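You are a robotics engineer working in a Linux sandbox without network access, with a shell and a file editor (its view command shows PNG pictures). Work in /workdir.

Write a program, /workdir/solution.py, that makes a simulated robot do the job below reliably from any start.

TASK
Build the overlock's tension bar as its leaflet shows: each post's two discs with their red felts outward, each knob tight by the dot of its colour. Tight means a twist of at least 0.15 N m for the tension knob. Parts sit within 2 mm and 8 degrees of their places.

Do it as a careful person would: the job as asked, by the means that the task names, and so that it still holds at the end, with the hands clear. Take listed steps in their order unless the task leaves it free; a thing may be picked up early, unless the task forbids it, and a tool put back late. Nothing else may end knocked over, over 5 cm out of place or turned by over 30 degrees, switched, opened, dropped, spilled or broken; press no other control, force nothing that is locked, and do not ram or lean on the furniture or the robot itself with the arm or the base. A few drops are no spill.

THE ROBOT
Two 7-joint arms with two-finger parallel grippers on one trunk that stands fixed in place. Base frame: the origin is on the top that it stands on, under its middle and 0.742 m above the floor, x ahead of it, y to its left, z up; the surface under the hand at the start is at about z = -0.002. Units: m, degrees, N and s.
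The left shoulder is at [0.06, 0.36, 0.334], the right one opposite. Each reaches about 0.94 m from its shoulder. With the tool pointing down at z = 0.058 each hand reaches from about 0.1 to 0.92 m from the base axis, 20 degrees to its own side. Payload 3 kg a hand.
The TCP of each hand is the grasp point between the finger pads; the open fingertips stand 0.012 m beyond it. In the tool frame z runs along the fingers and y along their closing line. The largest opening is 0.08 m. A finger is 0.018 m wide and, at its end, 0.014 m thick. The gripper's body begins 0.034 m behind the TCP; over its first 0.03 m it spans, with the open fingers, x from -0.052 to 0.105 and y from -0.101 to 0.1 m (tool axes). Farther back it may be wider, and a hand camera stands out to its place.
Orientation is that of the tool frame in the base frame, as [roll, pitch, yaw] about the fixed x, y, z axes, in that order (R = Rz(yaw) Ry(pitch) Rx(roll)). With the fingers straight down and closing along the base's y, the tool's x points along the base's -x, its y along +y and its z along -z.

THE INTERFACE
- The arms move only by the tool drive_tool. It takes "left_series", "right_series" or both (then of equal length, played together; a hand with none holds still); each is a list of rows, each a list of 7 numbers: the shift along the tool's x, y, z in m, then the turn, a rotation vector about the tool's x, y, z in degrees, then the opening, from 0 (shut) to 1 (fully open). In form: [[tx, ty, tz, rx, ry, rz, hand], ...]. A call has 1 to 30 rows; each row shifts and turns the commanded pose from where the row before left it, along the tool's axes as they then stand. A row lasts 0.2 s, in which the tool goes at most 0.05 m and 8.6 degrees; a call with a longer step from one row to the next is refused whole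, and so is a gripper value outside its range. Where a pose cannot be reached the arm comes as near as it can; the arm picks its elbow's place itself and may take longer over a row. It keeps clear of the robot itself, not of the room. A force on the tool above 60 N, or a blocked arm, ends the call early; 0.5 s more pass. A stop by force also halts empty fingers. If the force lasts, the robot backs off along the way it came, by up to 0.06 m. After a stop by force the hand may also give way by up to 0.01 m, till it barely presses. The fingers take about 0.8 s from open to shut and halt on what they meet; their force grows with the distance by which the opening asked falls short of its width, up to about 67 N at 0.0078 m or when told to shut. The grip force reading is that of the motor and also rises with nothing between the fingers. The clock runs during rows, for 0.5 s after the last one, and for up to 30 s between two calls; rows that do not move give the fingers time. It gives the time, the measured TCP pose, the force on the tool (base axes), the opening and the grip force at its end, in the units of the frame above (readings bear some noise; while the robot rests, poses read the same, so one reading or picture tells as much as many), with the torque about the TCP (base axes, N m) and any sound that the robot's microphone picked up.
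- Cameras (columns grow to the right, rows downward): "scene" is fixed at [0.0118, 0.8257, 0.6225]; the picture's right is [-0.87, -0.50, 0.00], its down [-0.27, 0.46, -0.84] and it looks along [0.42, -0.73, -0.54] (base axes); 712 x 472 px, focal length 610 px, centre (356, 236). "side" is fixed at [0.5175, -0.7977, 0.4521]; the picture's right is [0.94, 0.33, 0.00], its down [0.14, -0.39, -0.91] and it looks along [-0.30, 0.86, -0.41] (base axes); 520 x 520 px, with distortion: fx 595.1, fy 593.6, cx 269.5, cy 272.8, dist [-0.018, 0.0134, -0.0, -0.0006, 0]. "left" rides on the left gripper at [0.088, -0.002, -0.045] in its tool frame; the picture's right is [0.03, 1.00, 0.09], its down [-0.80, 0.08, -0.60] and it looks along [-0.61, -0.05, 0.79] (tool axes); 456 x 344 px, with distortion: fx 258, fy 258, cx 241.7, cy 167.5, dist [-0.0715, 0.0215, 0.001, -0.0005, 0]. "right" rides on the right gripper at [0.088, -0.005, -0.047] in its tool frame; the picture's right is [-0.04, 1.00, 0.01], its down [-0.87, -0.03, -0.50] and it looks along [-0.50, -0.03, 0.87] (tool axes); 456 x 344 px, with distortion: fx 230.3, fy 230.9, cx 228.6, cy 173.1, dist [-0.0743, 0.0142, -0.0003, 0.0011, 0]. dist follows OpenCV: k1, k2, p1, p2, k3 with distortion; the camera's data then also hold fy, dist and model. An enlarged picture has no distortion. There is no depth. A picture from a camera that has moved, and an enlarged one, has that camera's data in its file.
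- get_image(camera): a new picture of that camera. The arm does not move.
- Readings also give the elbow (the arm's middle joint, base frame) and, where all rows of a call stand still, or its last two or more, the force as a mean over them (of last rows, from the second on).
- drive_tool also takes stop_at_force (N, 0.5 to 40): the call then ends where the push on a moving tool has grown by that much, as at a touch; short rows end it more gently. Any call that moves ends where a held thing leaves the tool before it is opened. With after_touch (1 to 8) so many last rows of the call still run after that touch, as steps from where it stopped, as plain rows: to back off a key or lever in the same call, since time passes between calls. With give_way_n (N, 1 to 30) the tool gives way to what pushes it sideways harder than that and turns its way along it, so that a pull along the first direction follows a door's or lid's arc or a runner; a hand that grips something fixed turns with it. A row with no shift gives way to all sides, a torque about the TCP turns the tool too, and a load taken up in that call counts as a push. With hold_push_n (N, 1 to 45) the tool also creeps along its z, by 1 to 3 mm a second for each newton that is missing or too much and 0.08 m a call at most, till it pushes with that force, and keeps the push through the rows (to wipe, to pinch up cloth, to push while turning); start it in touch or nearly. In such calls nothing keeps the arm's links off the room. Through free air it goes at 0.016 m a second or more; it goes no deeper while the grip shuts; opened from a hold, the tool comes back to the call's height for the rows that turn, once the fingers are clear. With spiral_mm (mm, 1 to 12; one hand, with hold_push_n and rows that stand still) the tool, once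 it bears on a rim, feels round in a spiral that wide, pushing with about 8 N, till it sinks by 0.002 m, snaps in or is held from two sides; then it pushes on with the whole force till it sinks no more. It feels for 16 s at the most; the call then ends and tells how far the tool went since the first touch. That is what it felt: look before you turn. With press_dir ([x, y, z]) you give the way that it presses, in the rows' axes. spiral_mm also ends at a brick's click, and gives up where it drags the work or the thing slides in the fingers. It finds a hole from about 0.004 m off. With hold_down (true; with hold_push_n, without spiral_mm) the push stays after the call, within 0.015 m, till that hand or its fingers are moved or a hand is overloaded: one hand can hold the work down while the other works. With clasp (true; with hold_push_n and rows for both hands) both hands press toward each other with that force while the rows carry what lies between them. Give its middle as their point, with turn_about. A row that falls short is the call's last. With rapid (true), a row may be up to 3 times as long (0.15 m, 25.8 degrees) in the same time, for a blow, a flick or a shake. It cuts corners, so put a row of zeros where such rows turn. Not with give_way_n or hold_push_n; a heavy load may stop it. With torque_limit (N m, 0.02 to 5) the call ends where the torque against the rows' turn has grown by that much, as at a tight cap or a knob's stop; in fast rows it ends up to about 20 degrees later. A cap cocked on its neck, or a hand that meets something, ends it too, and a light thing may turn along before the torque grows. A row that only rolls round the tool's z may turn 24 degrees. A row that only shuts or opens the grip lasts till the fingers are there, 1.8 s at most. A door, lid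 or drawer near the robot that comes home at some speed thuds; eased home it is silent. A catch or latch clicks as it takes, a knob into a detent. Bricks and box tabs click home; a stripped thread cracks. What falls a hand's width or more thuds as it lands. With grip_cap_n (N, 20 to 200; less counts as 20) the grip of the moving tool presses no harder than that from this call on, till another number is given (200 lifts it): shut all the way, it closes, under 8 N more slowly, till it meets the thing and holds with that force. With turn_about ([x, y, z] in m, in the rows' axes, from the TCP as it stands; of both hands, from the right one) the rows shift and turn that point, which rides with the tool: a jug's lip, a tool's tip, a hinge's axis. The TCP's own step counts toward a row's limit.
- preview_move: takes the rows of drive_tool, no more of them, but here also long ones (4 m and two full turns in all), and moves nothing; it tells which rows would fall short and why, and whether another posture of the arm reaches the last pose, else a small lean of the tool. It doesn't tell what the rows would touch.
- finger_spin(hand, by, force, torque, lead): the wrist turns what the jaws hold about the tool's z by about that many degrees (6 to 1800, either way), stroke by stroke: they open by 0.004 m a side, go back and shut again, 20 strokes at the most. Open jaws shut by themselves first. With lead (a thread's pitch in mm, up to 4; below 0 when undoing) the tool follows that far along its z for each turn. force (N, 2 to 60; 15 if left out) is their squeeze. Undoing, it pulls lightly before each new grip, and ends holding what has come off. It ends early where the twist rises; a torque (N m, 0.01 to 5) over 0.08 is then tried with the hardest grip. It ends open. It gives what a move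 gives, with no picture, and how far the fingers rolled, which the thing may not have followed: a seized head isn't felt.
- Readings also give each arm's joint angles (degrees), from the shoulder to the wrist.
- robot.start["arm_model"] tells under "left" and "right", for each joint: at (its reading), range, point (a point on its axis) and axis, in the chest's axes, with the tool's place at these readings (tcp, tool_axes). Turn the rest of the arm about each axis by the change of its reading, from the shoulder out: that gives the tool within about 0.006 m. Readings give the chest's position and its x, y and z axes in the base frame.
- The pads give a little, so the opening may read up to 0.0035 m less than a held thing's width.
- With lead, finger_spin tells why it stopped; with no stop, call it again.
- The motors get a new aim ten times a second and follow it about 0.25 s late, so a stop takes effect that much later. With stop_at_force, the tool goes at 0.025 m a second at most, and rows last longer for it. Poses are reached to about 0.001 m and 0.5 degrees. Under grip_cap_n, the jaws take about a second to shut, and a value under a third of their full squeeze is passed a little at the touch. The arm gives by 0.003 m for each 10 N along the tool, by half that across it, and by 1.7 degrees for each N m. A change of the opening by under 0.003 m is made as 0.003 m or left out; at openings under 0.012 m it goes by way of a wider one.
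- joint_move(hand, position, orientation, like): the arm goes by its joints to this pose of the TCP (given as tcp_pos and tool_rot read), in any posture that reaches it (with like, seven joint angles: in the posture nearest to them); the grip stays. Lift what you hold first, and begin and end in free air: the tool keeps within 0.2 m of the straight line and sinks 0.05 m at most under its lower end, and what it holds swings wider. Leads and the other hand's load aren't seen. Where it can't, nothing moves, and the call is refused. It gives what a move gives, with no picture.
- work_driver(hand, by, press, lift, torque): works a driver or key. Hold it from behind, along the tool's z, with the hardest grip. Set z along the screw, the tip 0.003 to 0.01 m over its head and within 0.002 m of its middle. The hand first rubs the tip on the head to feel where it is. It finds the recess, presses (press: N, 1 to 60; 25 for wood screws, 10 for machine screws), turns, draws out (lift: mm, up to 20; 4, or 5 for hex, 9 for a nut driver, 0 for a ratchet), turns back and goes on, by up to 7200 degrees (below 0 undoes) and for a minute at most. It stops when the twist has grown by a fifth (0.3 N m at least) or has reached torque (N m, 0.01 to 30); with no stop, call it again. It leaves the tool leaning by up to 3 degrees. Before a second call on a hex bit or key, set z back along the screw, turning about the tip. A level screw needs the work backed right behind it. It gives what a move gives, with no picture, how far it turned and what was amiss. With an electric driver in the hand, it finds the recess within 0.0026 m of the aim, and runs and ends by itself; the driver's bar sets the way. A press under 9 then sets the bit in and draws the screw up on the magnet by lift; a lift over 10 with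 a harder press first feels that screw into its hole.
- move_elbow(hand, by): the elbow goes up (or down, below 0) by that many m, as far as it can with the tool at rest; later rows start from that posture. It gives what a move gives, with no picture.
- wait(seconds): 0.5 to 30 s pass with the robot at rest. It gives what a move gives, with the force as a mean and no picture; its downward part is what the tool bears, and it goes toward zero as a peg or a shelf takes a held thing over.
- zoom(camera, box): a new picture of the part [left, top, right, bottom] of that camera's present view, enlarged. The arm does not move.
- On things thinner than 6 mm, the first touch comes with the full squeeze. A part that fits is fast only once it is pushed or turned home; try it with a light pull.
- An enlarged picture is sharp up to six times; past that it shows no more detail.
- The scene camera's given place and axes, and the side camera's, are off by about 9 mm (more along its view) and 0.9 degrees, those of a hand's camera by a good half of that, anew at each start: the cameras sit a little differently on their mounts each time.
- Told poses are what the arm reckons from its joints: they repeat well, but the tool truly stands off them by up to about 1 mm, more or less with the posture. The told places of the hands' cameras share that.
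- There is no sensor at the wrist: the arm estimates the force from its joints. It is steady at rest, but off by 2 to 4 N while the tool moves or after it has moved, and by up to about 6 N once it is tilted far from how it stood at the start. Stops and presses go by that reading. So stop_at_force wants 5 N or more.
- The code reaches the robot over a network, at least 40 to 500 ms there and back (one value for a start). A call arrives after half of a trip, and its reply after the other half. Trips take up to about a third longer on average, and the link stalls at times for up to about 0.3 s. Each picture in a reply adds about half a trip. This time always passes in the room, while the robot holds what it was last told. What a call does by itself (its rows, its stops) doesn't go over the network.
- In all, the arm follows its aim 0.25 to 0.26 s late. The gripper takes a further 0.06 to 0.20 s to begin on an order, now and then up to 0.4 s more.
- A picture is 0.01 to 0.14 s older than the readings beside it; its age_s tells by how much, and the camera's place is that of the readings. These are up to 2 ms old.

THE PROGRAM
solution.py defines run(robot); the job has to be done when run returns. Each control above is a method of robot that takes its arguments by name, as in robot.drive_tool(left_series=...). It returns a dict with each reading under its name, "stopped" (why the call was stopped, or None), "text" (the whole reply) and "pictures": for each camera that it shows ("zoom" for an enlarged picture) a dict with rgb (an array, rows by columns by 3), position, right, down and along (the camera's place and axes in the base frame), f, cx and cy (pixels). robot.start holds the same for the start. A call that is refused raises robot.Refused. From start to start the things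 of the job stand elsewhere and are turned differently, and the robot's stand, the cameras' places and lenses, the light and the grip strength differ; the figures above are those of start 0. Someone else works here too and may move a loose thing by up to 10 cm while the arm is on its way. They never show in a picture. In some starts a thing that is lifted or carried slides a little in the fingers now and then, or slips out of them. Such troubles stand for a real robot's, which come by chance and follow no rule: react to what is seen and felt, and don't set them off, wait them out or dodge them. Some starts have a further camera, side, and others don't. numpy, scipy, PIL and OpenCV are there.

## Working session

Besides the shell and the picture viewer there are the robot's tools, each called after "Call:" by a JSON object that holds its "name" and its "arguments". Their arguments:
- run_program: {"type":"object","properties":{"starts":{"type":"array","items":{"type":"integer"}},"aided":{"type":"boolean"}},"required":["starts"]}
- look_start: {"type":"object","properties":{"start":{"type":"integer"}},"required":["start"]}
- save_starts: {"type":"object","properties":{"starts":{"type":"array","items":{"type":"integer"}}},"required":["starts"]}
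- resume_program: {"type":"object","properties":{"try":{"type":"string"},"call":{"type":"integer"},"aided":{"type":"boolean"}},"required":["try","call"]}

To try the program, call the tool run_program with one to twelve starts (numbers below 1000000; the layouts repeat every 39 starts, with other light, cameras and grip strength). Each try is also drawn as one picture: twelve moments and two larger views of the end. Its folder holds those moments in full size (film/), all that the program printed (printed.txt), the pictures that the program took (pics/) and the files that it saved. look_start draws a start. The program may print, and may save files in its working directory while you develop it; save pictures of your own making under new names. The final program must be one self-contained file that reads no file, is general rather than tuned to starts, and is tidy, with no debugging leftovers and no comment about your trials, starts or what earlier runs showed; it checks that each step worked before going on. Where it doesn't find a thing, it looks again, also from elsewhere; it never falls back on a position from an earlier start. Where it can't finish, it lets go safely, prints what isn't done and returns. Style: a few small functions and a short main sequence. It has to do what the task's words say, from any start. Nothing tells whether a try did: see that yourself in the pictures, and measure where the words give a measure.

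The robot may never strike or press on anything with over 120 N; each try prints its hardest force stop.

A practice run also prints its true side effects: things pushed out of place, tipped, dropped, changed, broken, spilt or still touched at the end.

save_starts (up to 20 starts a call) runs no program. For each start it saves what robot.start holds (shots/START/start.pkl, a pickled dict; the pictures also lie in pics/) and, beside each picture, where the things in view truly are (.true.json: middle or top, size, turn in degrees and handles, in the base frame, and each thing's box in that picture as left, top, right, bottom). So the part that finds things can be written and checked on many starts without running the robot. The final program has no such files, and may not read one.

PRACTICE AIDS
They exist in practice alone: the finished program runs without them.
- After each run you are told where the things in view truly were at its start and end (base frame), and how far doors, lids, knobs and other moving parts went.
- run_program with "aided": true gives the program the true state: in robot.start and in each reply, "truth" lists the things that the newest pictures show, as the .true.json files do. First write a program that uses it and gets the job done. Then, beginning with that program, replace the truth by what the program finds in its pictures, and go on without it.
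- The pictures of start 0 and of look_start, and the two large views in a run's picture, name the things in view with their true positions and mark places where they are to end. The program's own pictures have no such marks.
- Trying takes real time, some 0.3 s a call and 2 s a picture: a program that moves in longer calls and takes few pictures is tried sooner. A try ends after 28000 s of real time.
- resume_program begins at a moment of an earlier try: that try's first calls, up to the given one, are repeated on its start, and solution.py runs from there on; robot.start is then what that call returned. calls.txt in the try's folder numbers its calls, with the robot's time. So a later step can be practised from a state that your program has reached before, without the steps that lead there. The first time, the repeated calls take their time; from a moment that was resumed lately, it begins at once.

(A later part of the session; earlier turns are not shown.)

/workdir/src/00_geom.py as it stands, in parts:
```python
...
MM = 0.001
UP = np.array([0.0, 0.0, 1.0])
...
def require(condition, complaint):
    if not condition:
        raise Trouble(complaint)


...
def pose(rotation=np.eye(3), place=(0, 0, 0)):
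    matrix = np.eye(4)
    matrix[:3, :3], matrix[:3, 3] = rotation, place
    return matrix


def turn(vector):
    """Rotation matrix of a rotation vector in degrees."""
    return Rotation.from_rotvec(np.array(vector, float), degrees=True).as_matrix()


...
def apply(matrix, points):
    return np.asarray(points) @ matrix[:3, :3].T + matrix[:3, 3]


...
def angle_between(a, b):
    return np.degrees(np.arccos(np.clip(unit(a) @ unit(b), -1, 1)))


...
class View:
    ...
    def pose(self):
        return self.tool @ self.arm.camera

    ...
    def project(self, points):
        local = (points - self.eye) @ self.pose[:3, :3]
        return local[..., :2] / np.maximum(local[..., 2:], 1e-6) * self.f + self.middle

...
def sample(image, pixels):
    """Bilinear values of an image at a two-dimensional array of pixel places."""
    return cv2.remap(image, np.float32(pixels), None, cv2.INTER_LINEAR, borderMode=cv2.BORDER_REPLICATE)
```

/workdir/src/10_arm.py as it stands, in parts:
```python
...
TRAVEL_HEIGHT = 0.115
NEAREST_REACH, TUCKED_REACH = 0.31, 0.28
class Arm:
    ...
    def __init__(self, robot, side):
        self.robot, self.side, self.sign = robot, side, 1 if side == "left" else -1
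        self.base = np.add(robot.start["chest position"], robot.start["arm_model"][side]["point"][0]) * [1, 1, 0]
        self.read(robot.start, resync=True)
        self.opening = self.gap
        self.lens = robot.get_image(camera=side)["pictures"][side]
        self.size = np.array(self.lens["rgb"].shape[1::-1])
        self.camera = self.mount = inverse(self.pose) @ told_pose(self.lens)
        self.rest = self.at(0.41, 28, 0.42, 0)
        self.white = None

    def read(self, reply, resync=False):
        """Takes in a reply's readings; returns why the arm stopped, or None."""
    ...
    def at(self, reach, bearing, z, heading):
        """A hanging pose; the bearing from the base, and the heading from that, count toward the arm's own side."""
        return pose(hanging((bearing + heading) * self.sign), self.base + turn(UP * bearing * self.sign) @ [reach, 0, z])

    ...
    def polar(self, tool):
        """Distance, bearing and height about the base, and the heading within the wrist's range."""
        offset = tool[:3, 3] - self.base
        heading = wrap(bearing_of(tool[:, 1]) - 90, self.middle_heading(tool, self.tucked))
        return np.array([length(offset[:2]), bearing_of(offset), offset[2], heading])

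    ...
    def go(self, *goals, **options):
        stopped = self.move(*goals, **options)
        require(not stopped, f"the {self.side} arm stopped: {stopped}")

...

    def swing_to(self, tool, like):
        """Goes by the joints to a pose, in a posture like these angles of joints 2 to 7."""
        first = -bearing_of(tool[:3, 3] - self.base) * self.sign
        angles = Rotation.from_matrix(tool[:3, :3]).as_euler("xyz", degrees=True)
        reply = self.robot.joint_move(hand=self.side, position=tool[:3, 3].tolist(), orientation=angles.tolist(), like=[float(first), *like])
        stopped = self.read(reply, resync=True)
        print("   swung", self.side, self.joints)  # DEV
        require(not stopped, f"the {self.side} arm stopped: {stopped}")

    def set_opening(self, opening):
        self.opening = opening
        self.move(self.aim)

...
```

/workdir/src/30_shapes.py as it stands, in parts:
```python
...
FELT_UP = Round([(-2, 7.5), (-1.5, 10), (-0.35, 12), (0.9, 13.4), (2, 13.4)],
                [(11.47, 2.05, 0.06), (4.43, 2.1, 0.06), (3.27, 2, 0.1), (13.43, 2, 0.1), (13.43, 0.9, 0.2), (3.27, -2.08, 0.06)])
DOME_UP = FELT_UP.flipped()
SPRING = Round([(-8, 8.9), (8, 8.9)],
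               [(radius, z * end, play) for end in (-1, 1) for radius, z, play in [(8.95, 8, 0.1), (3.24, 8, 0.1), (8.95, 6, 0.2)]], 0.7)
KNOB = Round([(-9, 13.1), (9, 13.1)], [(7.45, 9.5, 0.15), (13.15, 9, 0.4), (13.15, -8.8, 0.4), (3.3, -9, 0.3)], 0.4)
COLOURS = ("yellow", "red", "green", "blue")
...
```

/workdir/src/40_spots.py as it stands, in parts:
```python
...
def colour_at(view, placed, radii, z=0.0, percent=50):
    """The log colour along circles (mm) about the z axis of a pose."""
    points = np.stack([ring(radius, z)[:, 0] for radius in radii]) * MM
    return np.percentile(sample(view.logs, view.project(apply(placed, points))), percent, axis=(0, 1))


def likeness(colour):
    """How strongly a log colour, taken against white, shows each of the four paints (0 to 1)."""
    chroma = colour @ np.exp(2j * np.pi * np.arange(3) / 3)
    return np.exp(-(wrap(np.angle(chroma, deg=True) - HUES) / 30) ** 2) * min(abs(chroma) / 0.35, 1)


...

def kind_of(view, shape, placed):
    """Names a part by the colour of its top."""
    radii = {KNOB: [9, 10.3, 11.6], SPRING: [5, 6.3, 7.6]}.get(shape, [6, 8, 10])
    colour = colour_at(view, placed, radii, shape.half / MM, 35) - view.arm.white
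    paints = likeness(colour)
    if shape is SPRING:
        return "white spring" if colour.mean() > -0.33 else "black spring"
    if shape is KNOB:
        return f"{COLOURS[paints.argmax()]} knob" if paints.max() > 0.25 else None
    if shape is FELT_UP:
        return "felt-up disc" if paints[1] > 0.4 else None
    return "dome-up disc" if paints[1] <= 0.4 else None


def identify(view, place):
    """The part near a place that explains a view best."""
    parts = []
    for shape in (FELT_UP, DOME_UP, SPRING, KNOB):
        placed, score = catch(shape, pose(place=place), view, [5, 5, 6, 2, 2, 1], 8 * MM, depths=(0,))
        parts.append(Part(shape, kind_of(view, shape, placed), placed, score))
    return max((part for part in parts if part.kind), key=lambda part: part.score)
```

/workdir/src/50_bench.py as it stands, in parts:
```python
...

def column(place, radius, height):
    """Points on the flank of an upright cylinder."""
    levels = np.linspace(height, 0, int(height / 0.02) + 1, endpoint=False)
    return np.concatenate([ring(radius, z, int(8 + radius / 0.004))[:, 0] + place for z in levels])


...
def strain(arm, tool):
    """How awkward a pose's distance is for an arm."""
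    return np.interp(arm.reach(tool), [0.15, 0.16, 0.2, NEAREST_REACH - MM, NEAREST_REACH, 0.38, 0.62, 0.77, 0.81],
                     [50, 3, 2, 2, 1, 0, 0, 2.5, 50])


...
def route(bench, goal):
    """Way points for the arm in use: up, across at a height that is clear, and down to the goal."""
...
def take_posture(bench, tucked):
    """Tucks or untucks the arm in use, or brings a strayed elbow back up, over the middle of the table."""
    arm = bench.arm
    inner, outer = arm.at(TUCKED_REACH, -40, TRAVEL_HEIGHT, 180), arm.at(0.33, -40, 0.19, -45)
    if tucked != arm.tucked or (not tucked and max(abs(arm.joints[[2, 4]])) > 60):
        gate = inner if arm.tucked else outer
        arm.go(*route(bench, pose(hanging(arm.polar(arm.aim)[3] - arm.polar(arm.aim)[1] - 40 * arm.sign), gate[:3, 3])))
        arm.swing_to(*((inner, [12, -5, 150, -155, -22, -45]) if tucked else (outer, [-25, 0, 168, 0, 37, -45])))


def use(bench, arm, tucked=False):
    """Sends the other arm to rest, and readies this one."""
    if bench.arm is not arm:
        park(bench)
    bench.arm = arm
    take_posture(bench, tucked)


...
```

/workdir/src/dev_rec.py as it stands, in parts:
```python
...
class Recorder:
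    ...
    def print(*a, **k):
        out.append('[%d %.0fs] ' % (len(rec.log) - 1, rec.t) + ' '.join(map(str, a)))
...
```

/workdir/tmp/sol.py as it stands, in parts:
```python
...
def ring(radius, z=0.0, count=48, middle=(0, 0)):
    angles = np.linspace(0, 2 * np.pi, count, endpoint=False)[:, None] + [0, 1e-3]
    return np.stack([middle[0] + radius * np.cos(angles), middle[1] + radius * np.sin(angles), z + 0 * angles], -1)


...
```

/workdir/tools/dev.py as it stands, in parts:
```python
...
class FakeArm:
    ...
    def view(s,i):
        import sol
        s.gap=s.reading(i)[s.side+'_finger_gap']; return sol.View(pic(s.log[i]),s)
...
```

```bash
cd /workdir && cat $(ls -d runs/* | tail -1)/out.txt | sed 's/  */ /g' | cut -c1-170 | head -30
```

```text
[2 0s] 0.00->0.67 tilt 23 it found no way there; nothing moved
[3 0s] 0.00->0.50 tilt 28 it found no way there; nothing moved
[4 0s] 0.00->0.34 tilt 26 it found no way there; nothing moved
[5 194s] 0.00->0.25 ok tilt 22 [ 72. 3. -36. 152. -120. -11. -46.] [ 71.4 2.7 -35.6 152.1 -120. -10.6 -45.2] 0.0253 
[6 194s] 0.25->0.92 tilt 7 it found no way there; nothing moved
[7 194s] 0.25->0.75 tilt 19 it found no way there; nothing moved
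[8 194s] 0.25->0.59 tilt 26 it found no way there; nothing moved
[9 194s] 0.25->0.50 tilt 28 it found no way there; nothing moved
[10 196s] 0.25->0.37 ok tilt 26 [ 67. -2. -30. 155. -101. -3. -45.] [ 70.5 -1.8 -34.2 154.9 -99.6 -3. -46.5] 0.0253 
[11 196s] 0.37->1.00 tilt 0 it found no way there; nothing moved
[12 199s] 0.37->0.87 ok tilt 11 [ 45. -20. -6. 165. -21. 29. -45.] [ 44.9 -20.1 -5.6 165.1 -19.9 29. -45.6] 0.0253 
[13 200s] 0.87->1.00 ok tilt 0 [ 40. -25. 0. 168. 0. 37. -45.] [ 39.6 -25.1 0.5 168. 0.2 37.1 -44.9] 0.0253 
[14 200s] 0.00->0.67 tilt 25 it found no way there; nothing moved
[15 203s] 0.00->0.50 ok tilt 28 [ 61. -6. -24. 157. -80. 5. -45.] [ 55.8 -6.4 -18.4 157.7 -77.3 4.9 -47.1] 0.0253 
[16 203s] 0.50->1.00 tilt 0 it found no way there; nothing moved
[17 203s] 0.50->1.00 tilt 0 it found no way there; nothing moved
[18 203s] 0.50->0.84 tilt 15 it found no way there; nothing moved
[19 203s] 0.50->0.75 tilt 22 it found no way there; nothing moved
[20 206s] 0.50->0.62 ok tilt 27 [ 66. -2. -30. 155. -99. -2. -45.] [ 54.3 -1.9 -17.9 154.8 -99.6 -2.7 -44.6] 0.0253 
[21 206s] 0.62->1.00 tilt 0 it found no way there; nothing moved
[22 206s] 0.62->1.00 tilt 0 it found no way there; nothing moved
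[23 206s] 0.62->0.96 tilt 4 it found no way there; nothing moved
[24 208s] 0.62->0.87 ok tilt 13 [ 77. 7. -42. 150. -139. -18. -46.] [ 73.8 7.1 -38.7 149.3 -140. -18.3 -44.4] 0.0253 
[25 210s] 0.87->1.00 ok tilt 0 [ 82. 12. -48. 147. -160. -27. -46.] [ 79.3 11.3 -44.3 146.7 -162.4 -26.3 -42.5] 0.0253 
```

```bash
cd /workdir && python3 - <<'E'
s=open('src/10_arm.py').read()
a=s.index('    def swing_to'); b=s.index('    def set_opening')
s=s[:a]+'''    def tool_at(self, joints):
        """The tool's pose at some joint angles."""
        chain = pose(place=self.robot.start["chest position"])
        for axis, point, angle in zip(self.model["axis"], self.model["point"], joints - self.model["at"]):
            rotation = turn(np.multiply(axis, angle))
            chain = chain @ pose(rotation, point - rotation @ point)
        return chain @ pose(np.transpose(self.model["tool_axes"]), self.model["tcp"])

    def swing_to(self, joints):
        """Turns the joints evenly to new angles; in halves where the whole way is refused."""
        tool = self.tool_at(joints)
        angles = Rotation.from_matrix(tool[:3, :3]).as_euler("xyz", degrees=True)
        try:
            reply = self.robot.joint_move(hand=self.side, position=tool[:3, 3].tolist(), orientation=angles.tolist(), like=joints.tolist())
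        except self.robot.Refused:
            require(abs(joints - self.joints)[3:].max() > 10, f"the {self.side} arm cannot change its posture")
            self.swing_to((joints + self.joints) / 2)
            self.swing_to(joints)
        else:
            stopped = self.read(reply, resync=True)
            require(not stopped, f"the {self.side} arm stopped: {stopped}")

'''+s[b:]
s=s.replace('''        self.base = np.add(robot.start["chest position"], robot.start["arm_model"][side]["point"][0]) * [1, 1, 0]''','''        self.model = robot.start["arm_model"][side]
        self.base = np.add(robot.start["chest position"], self.model["point"][0]) * [1, 1, 0]''')
open('src/10_arm.py','w').write(s)
s=open('src/50_bench.py').read()
a=s.index('    inner, outer = arm.at'); b=s.index('def use(')
s=s[:a]+'''    if tucked != arm.tucked or (not tucked and max(abs(arm.joints[[2, 4]])) > 60):
        _, bearing, _, heading = arm.polar(arm.aim)
        reach, height = (TUCKED_REACH, TRAVEL_HEIGHT) if arm.tucked else (0.33, 0.19)
        if angle_between(arm.pose[:3, 2], -UP) < 12 or not -150 < arm.joints[4] < -60:
            arm.go(*route(bench, arm.at(reach, -40, height, (heading - bearing) * arm.sign)))
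        arm.swing_to(TUCKED_JOINTS if tucked else USUAL_JOINTS)
        print("   swung", arm.side, arm.joints)  # DEV


'''+s[b:]
s=s.replace("[50, 3, 2, 2, 1, 0, 0, 2.5, 50]","[50, 3.5, 2.8, 2.8, 1, 0, 0, 2.5, 50]")
s=s.replace("def column(",'''USUAL_JOINTS = np.array([40, -25, 0, 168, 0, 37, -45.0])
TUCKED_JOINTS = np.array([75, 11, -40, 147, -160, -26, -25.0])


def column(''')
open('src/50_bench.py','w').write(s)
s=open('src/40_spots.py').read()
a=s.index('def kind_of'); b=s.index('def identify')
s=s[:a]+'''def kind_of(view, shape, placed):
    """Names a part by its colour; None if that doesn't suit its shape."""
    if shape is KNOB:
        points = apply(placed, np.stack([ring(10.5, z)[:, 0] for z in (9, 0)]) * MM)
        colours = sample(view.logs, view.project(points)).reshape(-1, 3) - view.arm.white
        paints = np.mean([likeness(colour) for colour in colours], 0)
        return f"{COLOURS[paints.argmax()]} knob" if paints.max() > 0.15 else None
    colour = colour_at(view, placed, np.array([0.55, 0.67, 0.8]) * shape.radius / MM, shape.half / MM, 35) - view.arm.white
    if shape is SPRING:
        return "white spring" if colour.mean() > -0.33 else "black spring"
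    red = likeness(colour)[1] > 0.4
    return {(FELT_UP, True): "felt-up disc", (DOME_UP, False): "dome-up disc"}.get((shape, red))


'''+s[b:]
open('src/40_spots.py','w').write(s)
E
cat > tools/stats.py <<'E'
import sys,re,glob,numpy as np,collections
np.set_printoptions(precision=2,suppress=True,linewidth=200)
num=lambda s:[float(x) for x in re.findall(r'-?\d+\.\d*(?:e-?\d+)?',s)]
D=collections.defaultdict(list)
for f in sys.argv[1:]:
    kind=None; last=None; nh=0
    for l in open(f+'/out.txt'):
        if not l.startswith('['): continue
        t=l.split('] ',1)[1].strip(); w=t.split()
        if w[0]=='MOUNT': kind=w[1][:4] if w[2]!='knob' else 'knob'; idx=int(w[3])
        elif w[0]=='TIGHTEN': kind='tight'
        elif w[0]=='gap': D['gap '+kind].append(num(t)[:1]); D['grasp err'].append(last)
        elif w[0] in('creep','settle'):
            last=num(t)[:3]
            if w[1]=='2': D['creep2 err'].append(last)
        elif w[0]=='seen': D['seen '+kind].append(num(t)[-1:])
        elif w[0]=='part' and 'TRUE' in t and 'none' not in t: D['part err '+kind].append(num(t)[-3:])
        elif w[0]=='bar' and w[1]!='seen': D['bar '+kind].append(num(t)[:3]+num(t)[-1:]); nh=0
        elif w[0]=='held':
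            n=num(t); nh+=1
            if nh==1: D['held '+kind].append(n[:6]); h0=n
            else: D['entry err'].append(last[:2]); D['in '+kind].append([n[6]-(idx-1.5)*62,n[7],n[8],np.hypot(n[3]-h0[3],n[4]-h0[4]),n[5]])
        elif w[0]=='down': D['down '+kind].append(num(t)[2:3])
        elif w[0]=='on': D['on '+kind].append(num(t)[:3]+num(t)[-1:])
for k in sorted(D):
    a=np.array(D[k]); print('%-14s%3d'%(k,len(a)),' | '.join('%.2f %.2f~%.2f %.2f'%(c.min(),c.mean(),c.std(),c.max()) for c in a.T).replace('0.','.'))
E
python3 tools/stats.py runs/025*
```

```text
bar blac        3 -1.60 -.53~.77 .15 | -1.11 -.34~.54 .11 | .01 .19~.20 .46 | .84 .88~.03 .91
bar dome       11 -.41 -.04~.21 .27 | -.67 -.06~.36 .58 | -.39 -.07~.20 .22 | .74 .83~.04 .90
bar felt        8 -.59 -.02~.31 .28 | -.47 -.02~.23 .37 | -.26 -.06~.14 .16 | .78 .85~.05 .93
bar knob        4 -.40 .59~1.30 2.83 | -2.23 -.92~.79 -.10 | -2.87 -.94~1.14 .13 | .33 .76~.25 .93
bar tight       3 -.24 .52~.83 1.67 | -1.04 -.14~.65 .48 | -.00 1.24~1.44 3.25 | .47 .76~.21 .92
bar whit        2 -.07 .05~.13 .18 | .10 .11~.01 .12 | -.08 .10~.18 .28 | .77 .82~.05 .88
creep2 err     27 -.79 .13~.42 .83 | -.79 .01~.38 .87 | -.50 .18~.42 .93
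down blac       3 .14 .49~.36 .98
down dome      11 -.25 3.10~8.47 29.86
down felt       8 2.78 4.39~.98 6.58
down whit       2 .61 .96~.35 1.31
entry err      27 -.37 .03~.23 .57 | -.66 -.05~.26 .50
gap blac        4 16.10 16.45~.27 16.80
gap dome       11 23.90 24.88~.56 25.50
gap felt        8 23.80 24.89~.46 25.40
gap knob        3 25.00 25.07~.09 25.20
gap whit        2 16.10 16.20~.10 16.30
grasp err      28 -.54 -.02~.29 .57 | -.51 -.02~.27 .55 | -.90 -.09~.38 .82
held blac       3 .03 .13~.07 .19 | -.03 .01~.03 .05 | 1.84 11.11~.36 11.61 | -.10 .10~.16 .30 | -.20 -.03~.12 .10 | .92 .94~.01 .95
held dome      11 -.70 -.08~.57 .89 | -.25 -.03~.08 .06 | 2.61 3.46~.54 4.18 | .40 .82~.26 1.30 | -.90 -.15~.40 .60 | .79 .85~.04 .90
held felt       8 -.29 .05~.23 .42 | -.11 -.03~.06 .03 | 2.43 3.37~.51 4.23 | -.10 .00~.09 .10 | -.10 .01~.11 .20 | .78 .85~.05 .91
held knob       3 .01 .22~.28 .62 | -.09 .01~.08 .10 | 9.67 1.34~.49 1.84 | -.20 .13~.25 .40 | -.60 .07~.50 .60 | .93 .95~.02 .97
held whit       2 -.03 .04~.07 .11 | -.02 .01~.03 .04 | 1.90 11.00~.09 11.09 | -.00 .05~.05 .10 | -.20 -.10~.10 .00 | .91 .92~.01 .93
in blac         3 .10 .23~.14 .42 | -.54 -.11~.31 .15 | 42.52 43.34~.59 43.88 | .00 .07~.05 .10 | .91 .94~.03 .98
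in dome        11 -.49 .07~.27 .47 | -.39 .13~.37 .89 | 36.04 37.07~.98 39.83 | .20 .47~.16 .81 | .76 .87~.05 .93
in felt         8 -.46 -.04~.26 .33 | -.36 -.09~.21 .29 | 36.50 37.07~.33 37.54 | .00 .07~.05 .14 | .81 .87~.03 .90
in knob         3 -.30 -.07~.16 .06 | -.42 .17~.43 .60 | 46.46 46.49~.03 46.53 | .22 .33~.15 .54 | .94 .95~.01 .96
in whit         2 -.34 -.28~.06 -.22 | -.22 -.16~.06 -.10 | 42.89 43.30~.41 43.72 | .00 .10~.10 .20 | .90 .92~.02 .94
on blac         3 -.12 .23~.27 .54 | -.41 .15~.44 .67 | 23.17 23.58~.31 23.93 | .81 .85~.03 .87
on dome        10 -.72 .04~.33 .45 | -1.02 -.08~.46 .65 | 9.41 9.86~.23 1.20 | .68 .75~.03 .79
on felt         8 -.42 .37~.36 .87 | -.77 -.30~.33 .25 | 13.74 13.99~.22 14.39 | .84 .86~.01 .87
on knob         3 -3.45 -1.25~1.56 -.05 | -.90 -.01~.63 .45 | 46.59 46.88~.22 47.11 | .93 .94~.01 .95
on tight       10 -1.97 -.29~1.18 2.15 | -1.67 .87~1.68 4.24 | 38.10 43.03~2.78 46.70 | .89 .93~.03 .97
on whit         2 -.50 -.23~.27 .03 | -.34 -.19~.15 -.04 | 24.42 24.48~.06 24.55 | .80 .81~.01 .83
part err blac   4 -1.00 -.35~.41 .00 | -.60 -.47~.13 -.30 | -.30 .15~.30 .50
part err dome  11 -.40 .34~.52 1.30 | -1.10 .06~.59 1.30 | -.80 .09~.41 .70
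part err felt   8 -.00 .60~.42 1.40 | -.80 .14~.68 1.30 | -.60 .10~.31 .50
part err knob   3 -.40 .23~.76 1.30 | -.30 .10~.43 .70 | -1.10 -.83~.21 -.60
part err whit   2 -.30 -.15~.15 .00 | -.30 -.30~.00 -.30 | .20 .35~.15 .50
seen blac       8 .84 .93~.04 .97
seen dome      21 .84 .90~.03 .97
seen felt      16 .85 .95~.03 .98
seen knob       6 .93 .95~.01 .96
seen whit       4 .93 .95~.01 .96
```

```bash
cd /workdir && cat build.sh && wc -l src/*.py && cat src/00_geom.py src/10_arm.py
```

```text
#!/bin/bash
# build.sh dev [stop] | final
cd /workdir
if [ "$1" = final ]; then cat src/[0-9]*.py | grep -v '# DEV$' > solution.py
else (cat src/[0-9]*.py; echo "STOP = '$2'"; [ -n "$3" ] && cat $3; cat src/dev_rec.py) > solution.py; fi
python3 -m pyflakes solution.py 2>/dev/null; python3 -m py_compile solution.py && wc -l solution.py
  148 src/00_geom.py
  156 src/10_arm.py
  115 src/20_edges.py
   86 src/30_shapes.py
  120 src/40_spots.py
  137 src/50_bench.py
  133 src/60_survey.py
  189 src/70_work.py
   19 src/80_main.py
   42 src/dev_rec.py
 1145 total
"""Builds the overlock's tension bar: two discs, a spring and a knob on each of its four posts."""
import itertools
from dataclasses import dataclass
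from functools import cached_property

import cv2
import numpy as np
from scipy import ndimage, optimize
from scipy.spatial.transform import Rotation

MM = 0.001
UP = np.array([0.0, 0.0, 1.0])


class Trouble(Exception):
    """A step did not work as it should."""


def require(condition, complaint):
    if not condition:
        raise Trouble(complaint)


# ---------------------------------------------------------------- geometry

def pose(rotation=np.eye(3), place=(0, 0, 0)):
    matrix = np.eye(4)
    matrix[:3, :3], matrix[:3, 3] = rotation, place
    return matrix


def turn(vector):
    """Rotation matrix of a rotation vector in degrees."""
    return Rotation.from_rotvec(np.array(vector, float), degrees=True).as_matrix()


def turn_of(rotation):
    return Rotation.from_matrix(rotation[:3, :3]).as_rotvec(degrees=True)


def apply(matrix, points):
    return np.asarray(points) @ matrix[:3, :3].T + matrix[:3, 3]


def shifted(matrix, by):
    return pose(place=by) @ matrix


def raised(matrix, height):
    return shifted(matrix, UP * max(height - matrix[2, 3], 0))


def nudged(matrix, change):
    """A pose shifted by three lengths in mm and turned about its own origin by a rotation vector."""
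    return pose(turn(change[3:]) @ matrix[:3, :3], matrix[:3, 3] + np.multiply(change[:3], MM))


def unit(vectors):
    return vectors / np.maximum(np.linalg.norm(vectors, axis=-1, keepdims=True), 1e-12)


def length(vectors):
    return np.linalg.norm(vectors, axis=-1)


def angle_between(a, b):
    return np.degrees(np.arccos(np.clip(unit(a) @ unit(b), -1, 1)))


def swing(a, b):
    """The smallest rotation that takes direction a to direction b."""
    return turn(unit(np.cross(a, b)) * angle_between(a, b))


def bearing_of(vector):
    return np.degrees(np.arctan2(vector[1], vector[0]))


def wrap(degrees, middle=0.0):
    return (degrees - middle + 180) % 360 - 180 + middle


def hanging(heading, pitch=0.0):
    """Tool axes with the fingers down; the camera looks along the heading, and pitch swings the fingers toward it."""
    return turn(UP * heading) @ np.diag([-1.0, 1.0, -1.0]) @ turn([0, pitch, 0])


inverse = np.linalg.inv


def told_pose(picture):
    axes = np.array([picture["right"], picture["down"], picture["along"]]).T
    return pose(Rotation.from_matrix(axes).as_matrix(), picture["position"])


class View:
    """An undistorted picture of a hand's camera, with the poses of that camera and that hand."""

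    def __init__(self, picture, arm):
        self.rgb, self.arm, self.gap = picture["rgb"], arm, arm.gap
        self.tool = told_pose(picture) @ inverse(arm.mount)
        self.f, self.middle = picture["f"], np.array([picture["cx"], picture["cy"]]) - 0.5

    @property
    def pose(self):
        return self.tool @ self.arm.camera

    @property
    def eye(self):
        return self.pose[:3, 3]

    @cached_property
    def logs(self):
        """Smoothed log colours, in which an edge is as strong in shade as in light."""
        return np.log(cv2.GaussianBlur(np.float32(self.rgb), (0, 0), 1.2) + 20)

    def project(self, points):
        local = (points - self.eye) @ self.pose[:3, :3]
        return local[..., :2] / np.maximum(local[..., 2:], 1e-6) * self.f + self.middle

    def rays(self, pixels):
        flat = (np.asarray(pixels) - self.middle) / self.f
        return unit(np.concatenate([flat, np.ones_like(flat[..., :1])], -1) @ self.pose[:3, :3].T)

    def on_level(self, pixels, z):
        rays = self.rays(pixels)
        return self.eye + rays * (z - self.eye[2]) / np.minimum(rays[..., 2:], -1e-3)

    def scale(self, point):
        """Pixels per metre at a point."""
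        return self.f / ((point - self.eye) @ self.pose[:3, 2])

    def shows(self, pixels, margin=2):
        return np.all((pixels >= margin) & (pixels < np.array(self.rgb.shape[1::-1]) - 1 - margin), -1)

    def sees(self, points):
        """Which points are in the picture and not behind a finger."""
        local, eye = apply(inverse(self.tool), points), apply(inverse(self.tool), self.eye)
        share = np.clip((np.array([[-9], [0], [9]]) * MM - local[:, 0]) / (eye[0] - local[:, 0]), 0, 1)
        x, y, z = np.moveaxis(local + (eye - local) * share[..., None], -1, 0) / MM
        beyond = abs(y) - self.gap / MM / 2
        hidden = (abs(x) < 9.5) & (z < 11.5) & (beyond > -0.7) & (beyond < 16.5 - np.minimum(z, 0) / 2)
        return ~hidden.any(0) & self.shows(self.project(points), 4)


def sample(image, pixels):
    """Bilinear values of an image at a two-dimensional array of pixel places."""
    return cv2.remap(image, np.float32(pixels), None, cv2.INTER_LINEAR, borderMode=cv2.BORDER_REPLICATE)


# ---------------------------------------------------------------- one arm with its camera

FULL_GAP = 0.08
TRAVEL_HEIGHT = 0.115
NEAREST_REACH, TUCKED_REACH = 0.31, 0.28


class Arm:
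    """An arm works in its usual posture, or tucked: with the wrist turned over, to reach close to its own base."""

    def __init__(self, robot, side):
        self.robot, self.side, self.sign = robot, side, 1 if side == "left" else -1
        self.model = robot.start["arm_model"][side]
        self.base = np.add(robot.start["chest position"], self.model["point"][0]) * [1, 1, 0]
        self.read(robot.start, resync=True)
        self.opening = self.gap
        self.lens = robot.get_image(camera=side)["pictures"][side]
        self.size = np.array(self.lens["rgb"].shape[1::-1])
        self.camera = self.mount = inverse(self.pose) @ told_pose(self.lens)
        self.rest = self.at(0.41, 28, 0.42, 0)
        self.white = None

    def read(self, reply, resync=False):
        """Takes in a reply's readings; returns why the arm stopped, or None."""
        rotation = Rotation.from_euler("xyz", reply[f"{self.side}_tool_rot"], degrees=True).as_matrix()
        self.pose = pose(rotation, reply[f"{self.side}_tcp_pos"])
        self.gap = reply[f"{self.side}_finger_gap"]
        self.joints = np.array(reply[f"{self.side}_joint angles"])
        stopped = reply["stopped"] or ("out of reach" if "out of reach" in reply["text"] else None)
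        if resync or stopped:
            self.aim = self.pose
        return stopped

    @property
    def place(self):
        return self.pose[:3, 3]

    @property
    def tucked(self):
        return self.joints[4] < -90

    def at(self, reach, bearing, z, heading):
        """A hanging pose; the bearing from the base, and the heading from that, count toward the arm's own side."""
        return pose(hanging((bearing + heading) * self.sign), self.base + turn(UP * bearing * self.sign) @ [reach, 0, z])

    def reach(self, tool):
        """How far the wrist is from the base's axis."""
        return length((apply(tool, [0, 0, -0.21]) - self.base)[:2])

    def middle_heading(self, tool, tucked):
        return bearing_of(tool[:3, 3] - self.base) - (195 if tucked else 45) * self.sign

    def polar(self, tool):
        """Distance, bearing and height about the base, and the heading within the wrist's range."""
        offset = tool[:3, 3] - self.base
        heading = wrap(bearing_of(tool[:, 1]) - 90, self.middle_heading(tool, self.tucked))
        return np.array([length(offset[:2]), bearing_of(offset), offset[2], heading])

    def between(self, start, goal, step, twist):
        """Poses from start to goal: short ways run straight, long ones swing round the base."""
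        a, b = self.polar(start), self.polar(goal)
        way = goal[:3, 3] - start[:3, 3]
        tilt = turn_of(turn(UP * -b[3]) @ goal[:3, :3] @ start[:3, :3].T @ turn(UP * a[3]))
        arc = length((b - a)[:3] * [1, np.radians(max(a[0], b[0])), 1])
        count = int(max(arc / step, np.hypot(b[3] - a[3], length(tilt)) / twist)) + 1
        for t in np.arange(1, count + 1) / count:
            reach, bearing, z, heading = a + (b - a) * t
            place = self.base + turn(UP * bearing) @ [reach, 0, z]
            rotation = turn(UP * heading) @ turn(tilt * t) @ turn(UP * -a[3]) @ start[:3, :3]
            yield pose(rotation, place if length(way[:2]) > 0.06 else start[:3, 3] + way * t)

    def path(self, goals, step, twist):
        poses = [self.aim]
        for goal in goals:
            poses += self.between(poses[-1], goal, step, twist)
        return poses

    def rows(self, goals, step, twist):
        poses = self.path(goals, step, twist)
        steps = [inverse(a) @ b for a, b in zip(poses, poses[1:])]
        return [np.r_[s[:3, 3], turn_of(s), np.clip(self.opening / FULL_GAP, 0, 1)].tolist() for s in steps]

    def can_reach(self, *goals):
        plans = (self.rows(goals, 0.03 * coarse, 10 * coarse) for coarse in itertools.count(1, 0.5))
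        rows = next(rows for rows in plans if len(rows) <= 30)
        return "fall short" not in self.robot.preview_move(**{f"{self.side}_series": rows})["text"]

    def move(self, *goals, step=0.04, **options):
        """Moves through poses and comes to rest; returns why the arm stopped early, or None."""
        rows = self.rows([*goals, goals[-1]], step, 8)
        self.aim = goals[-1]
        for first in range(0, len(rows), 30):
            stopped = self.read(self.robot.drive_tool(**{f"{self.side}_series": rows[first:first + 30]}, **options))
            if stopped:
                print("   stop:", stopped[:150], self.place * 1000, self.joints)  # DEV
                return stopped
        return None

    def go(self, *goals, **options):
        stopped = self.move(*goals, **options)
        require(not stopped, f"the {self.side} arm stopped: {stopped}")

    def creep(self, goal, heights):
        """Feels its way down to a pose in stages, each making up for the arm's lag; returns why it stopped, or None."""
        for height in heights:
            stopped = self.move(shifted(goal, UP * height + self.aim[:3, 3] - self.place), step=0.004, stop_at_force=8)
            print("   creep %.0f" % (height * 1000), ((self.place - goal[:3, 3] - UP * height) * 1000).round(2))  # DEV
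            if stopped:
                return stopped
        return None

    def tool_at(self, joints):
        """The tool's pose at some joint angles."""
        chain = pose(place=self.robot.start["chest position"])
        for axis, point, angle in zip(self.model["axis"], self.model["point"], joints - self.model["at"]):
            rotation = turn(np.multiply(axis, angle))
            chain = chain @ pose(rotation, point - rotation @ point)
        return chain @ pose(np.transpose(self.model["tool_axes"]), self.model["tcp"])

    def swing_to(self, joints):
        """Turns the joints evenly to new angles; in halves where the whole way is refused."""
        tool = self.tool_at(joints)
        angles = Rotation.from_matrix(tool[:3, :3]).as_euler("xyz", degrees=True)
        try:
            reply = self.robot.joint_move(hand=self.side, position=tool[:3, 3].tolist(), orientation=angles.tolist(), like=joints.tolist())
        except self.robot.Refused:
            require(abs(joints - self.joints)[3:].max() > 10, f"the {self.side} arm cannot change its posture")
            self.swing_to((joints + self.joints) / 2)
            self.swing_to(joints)
        else:
            stopped = self.read(reply, resync=True)
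            require(not stopped, f"the {self.side} arm stopped: {stopped}")

    def set_opening(self, opening):
        self.opening = opening
        self.move(self.aim)

    def zoom(self, low, high):
        box = np.clip([low, high], 0, self.size).ravel().tolist()
        return View(self.robot.zoom(camera=self.side, box=box)["pictures"]["zoom"], self)

    def overview(self):
        return self.zoom((0, 0), self.size)

    def look(self, point, radius):
        """An enlarged picture of the ball with this radius about a point."""
        local = apply(inverse(self.pose @ self.camera), point)
        depth = max(local[2], 0.3 * length(local))
        flat = local[:2] / depth
        k1, k2 = self.lens.get("dist", [0, 0])[:2]
        pixel = flat * np.polyval([k2, k1, 1], flat @ flat) * self.lens["f"] + [self.lens["cx"], self.lens["cy"]]
        half = self.size * np.clip(radius * self.lens["f"] * length(local) / depth ** 2 / self.size[1], 1 / 12, 1 / 2)
        middle = np.clip(pixel, half, self.size - half)
        return self.zoom(middle - half, middle + half)
```

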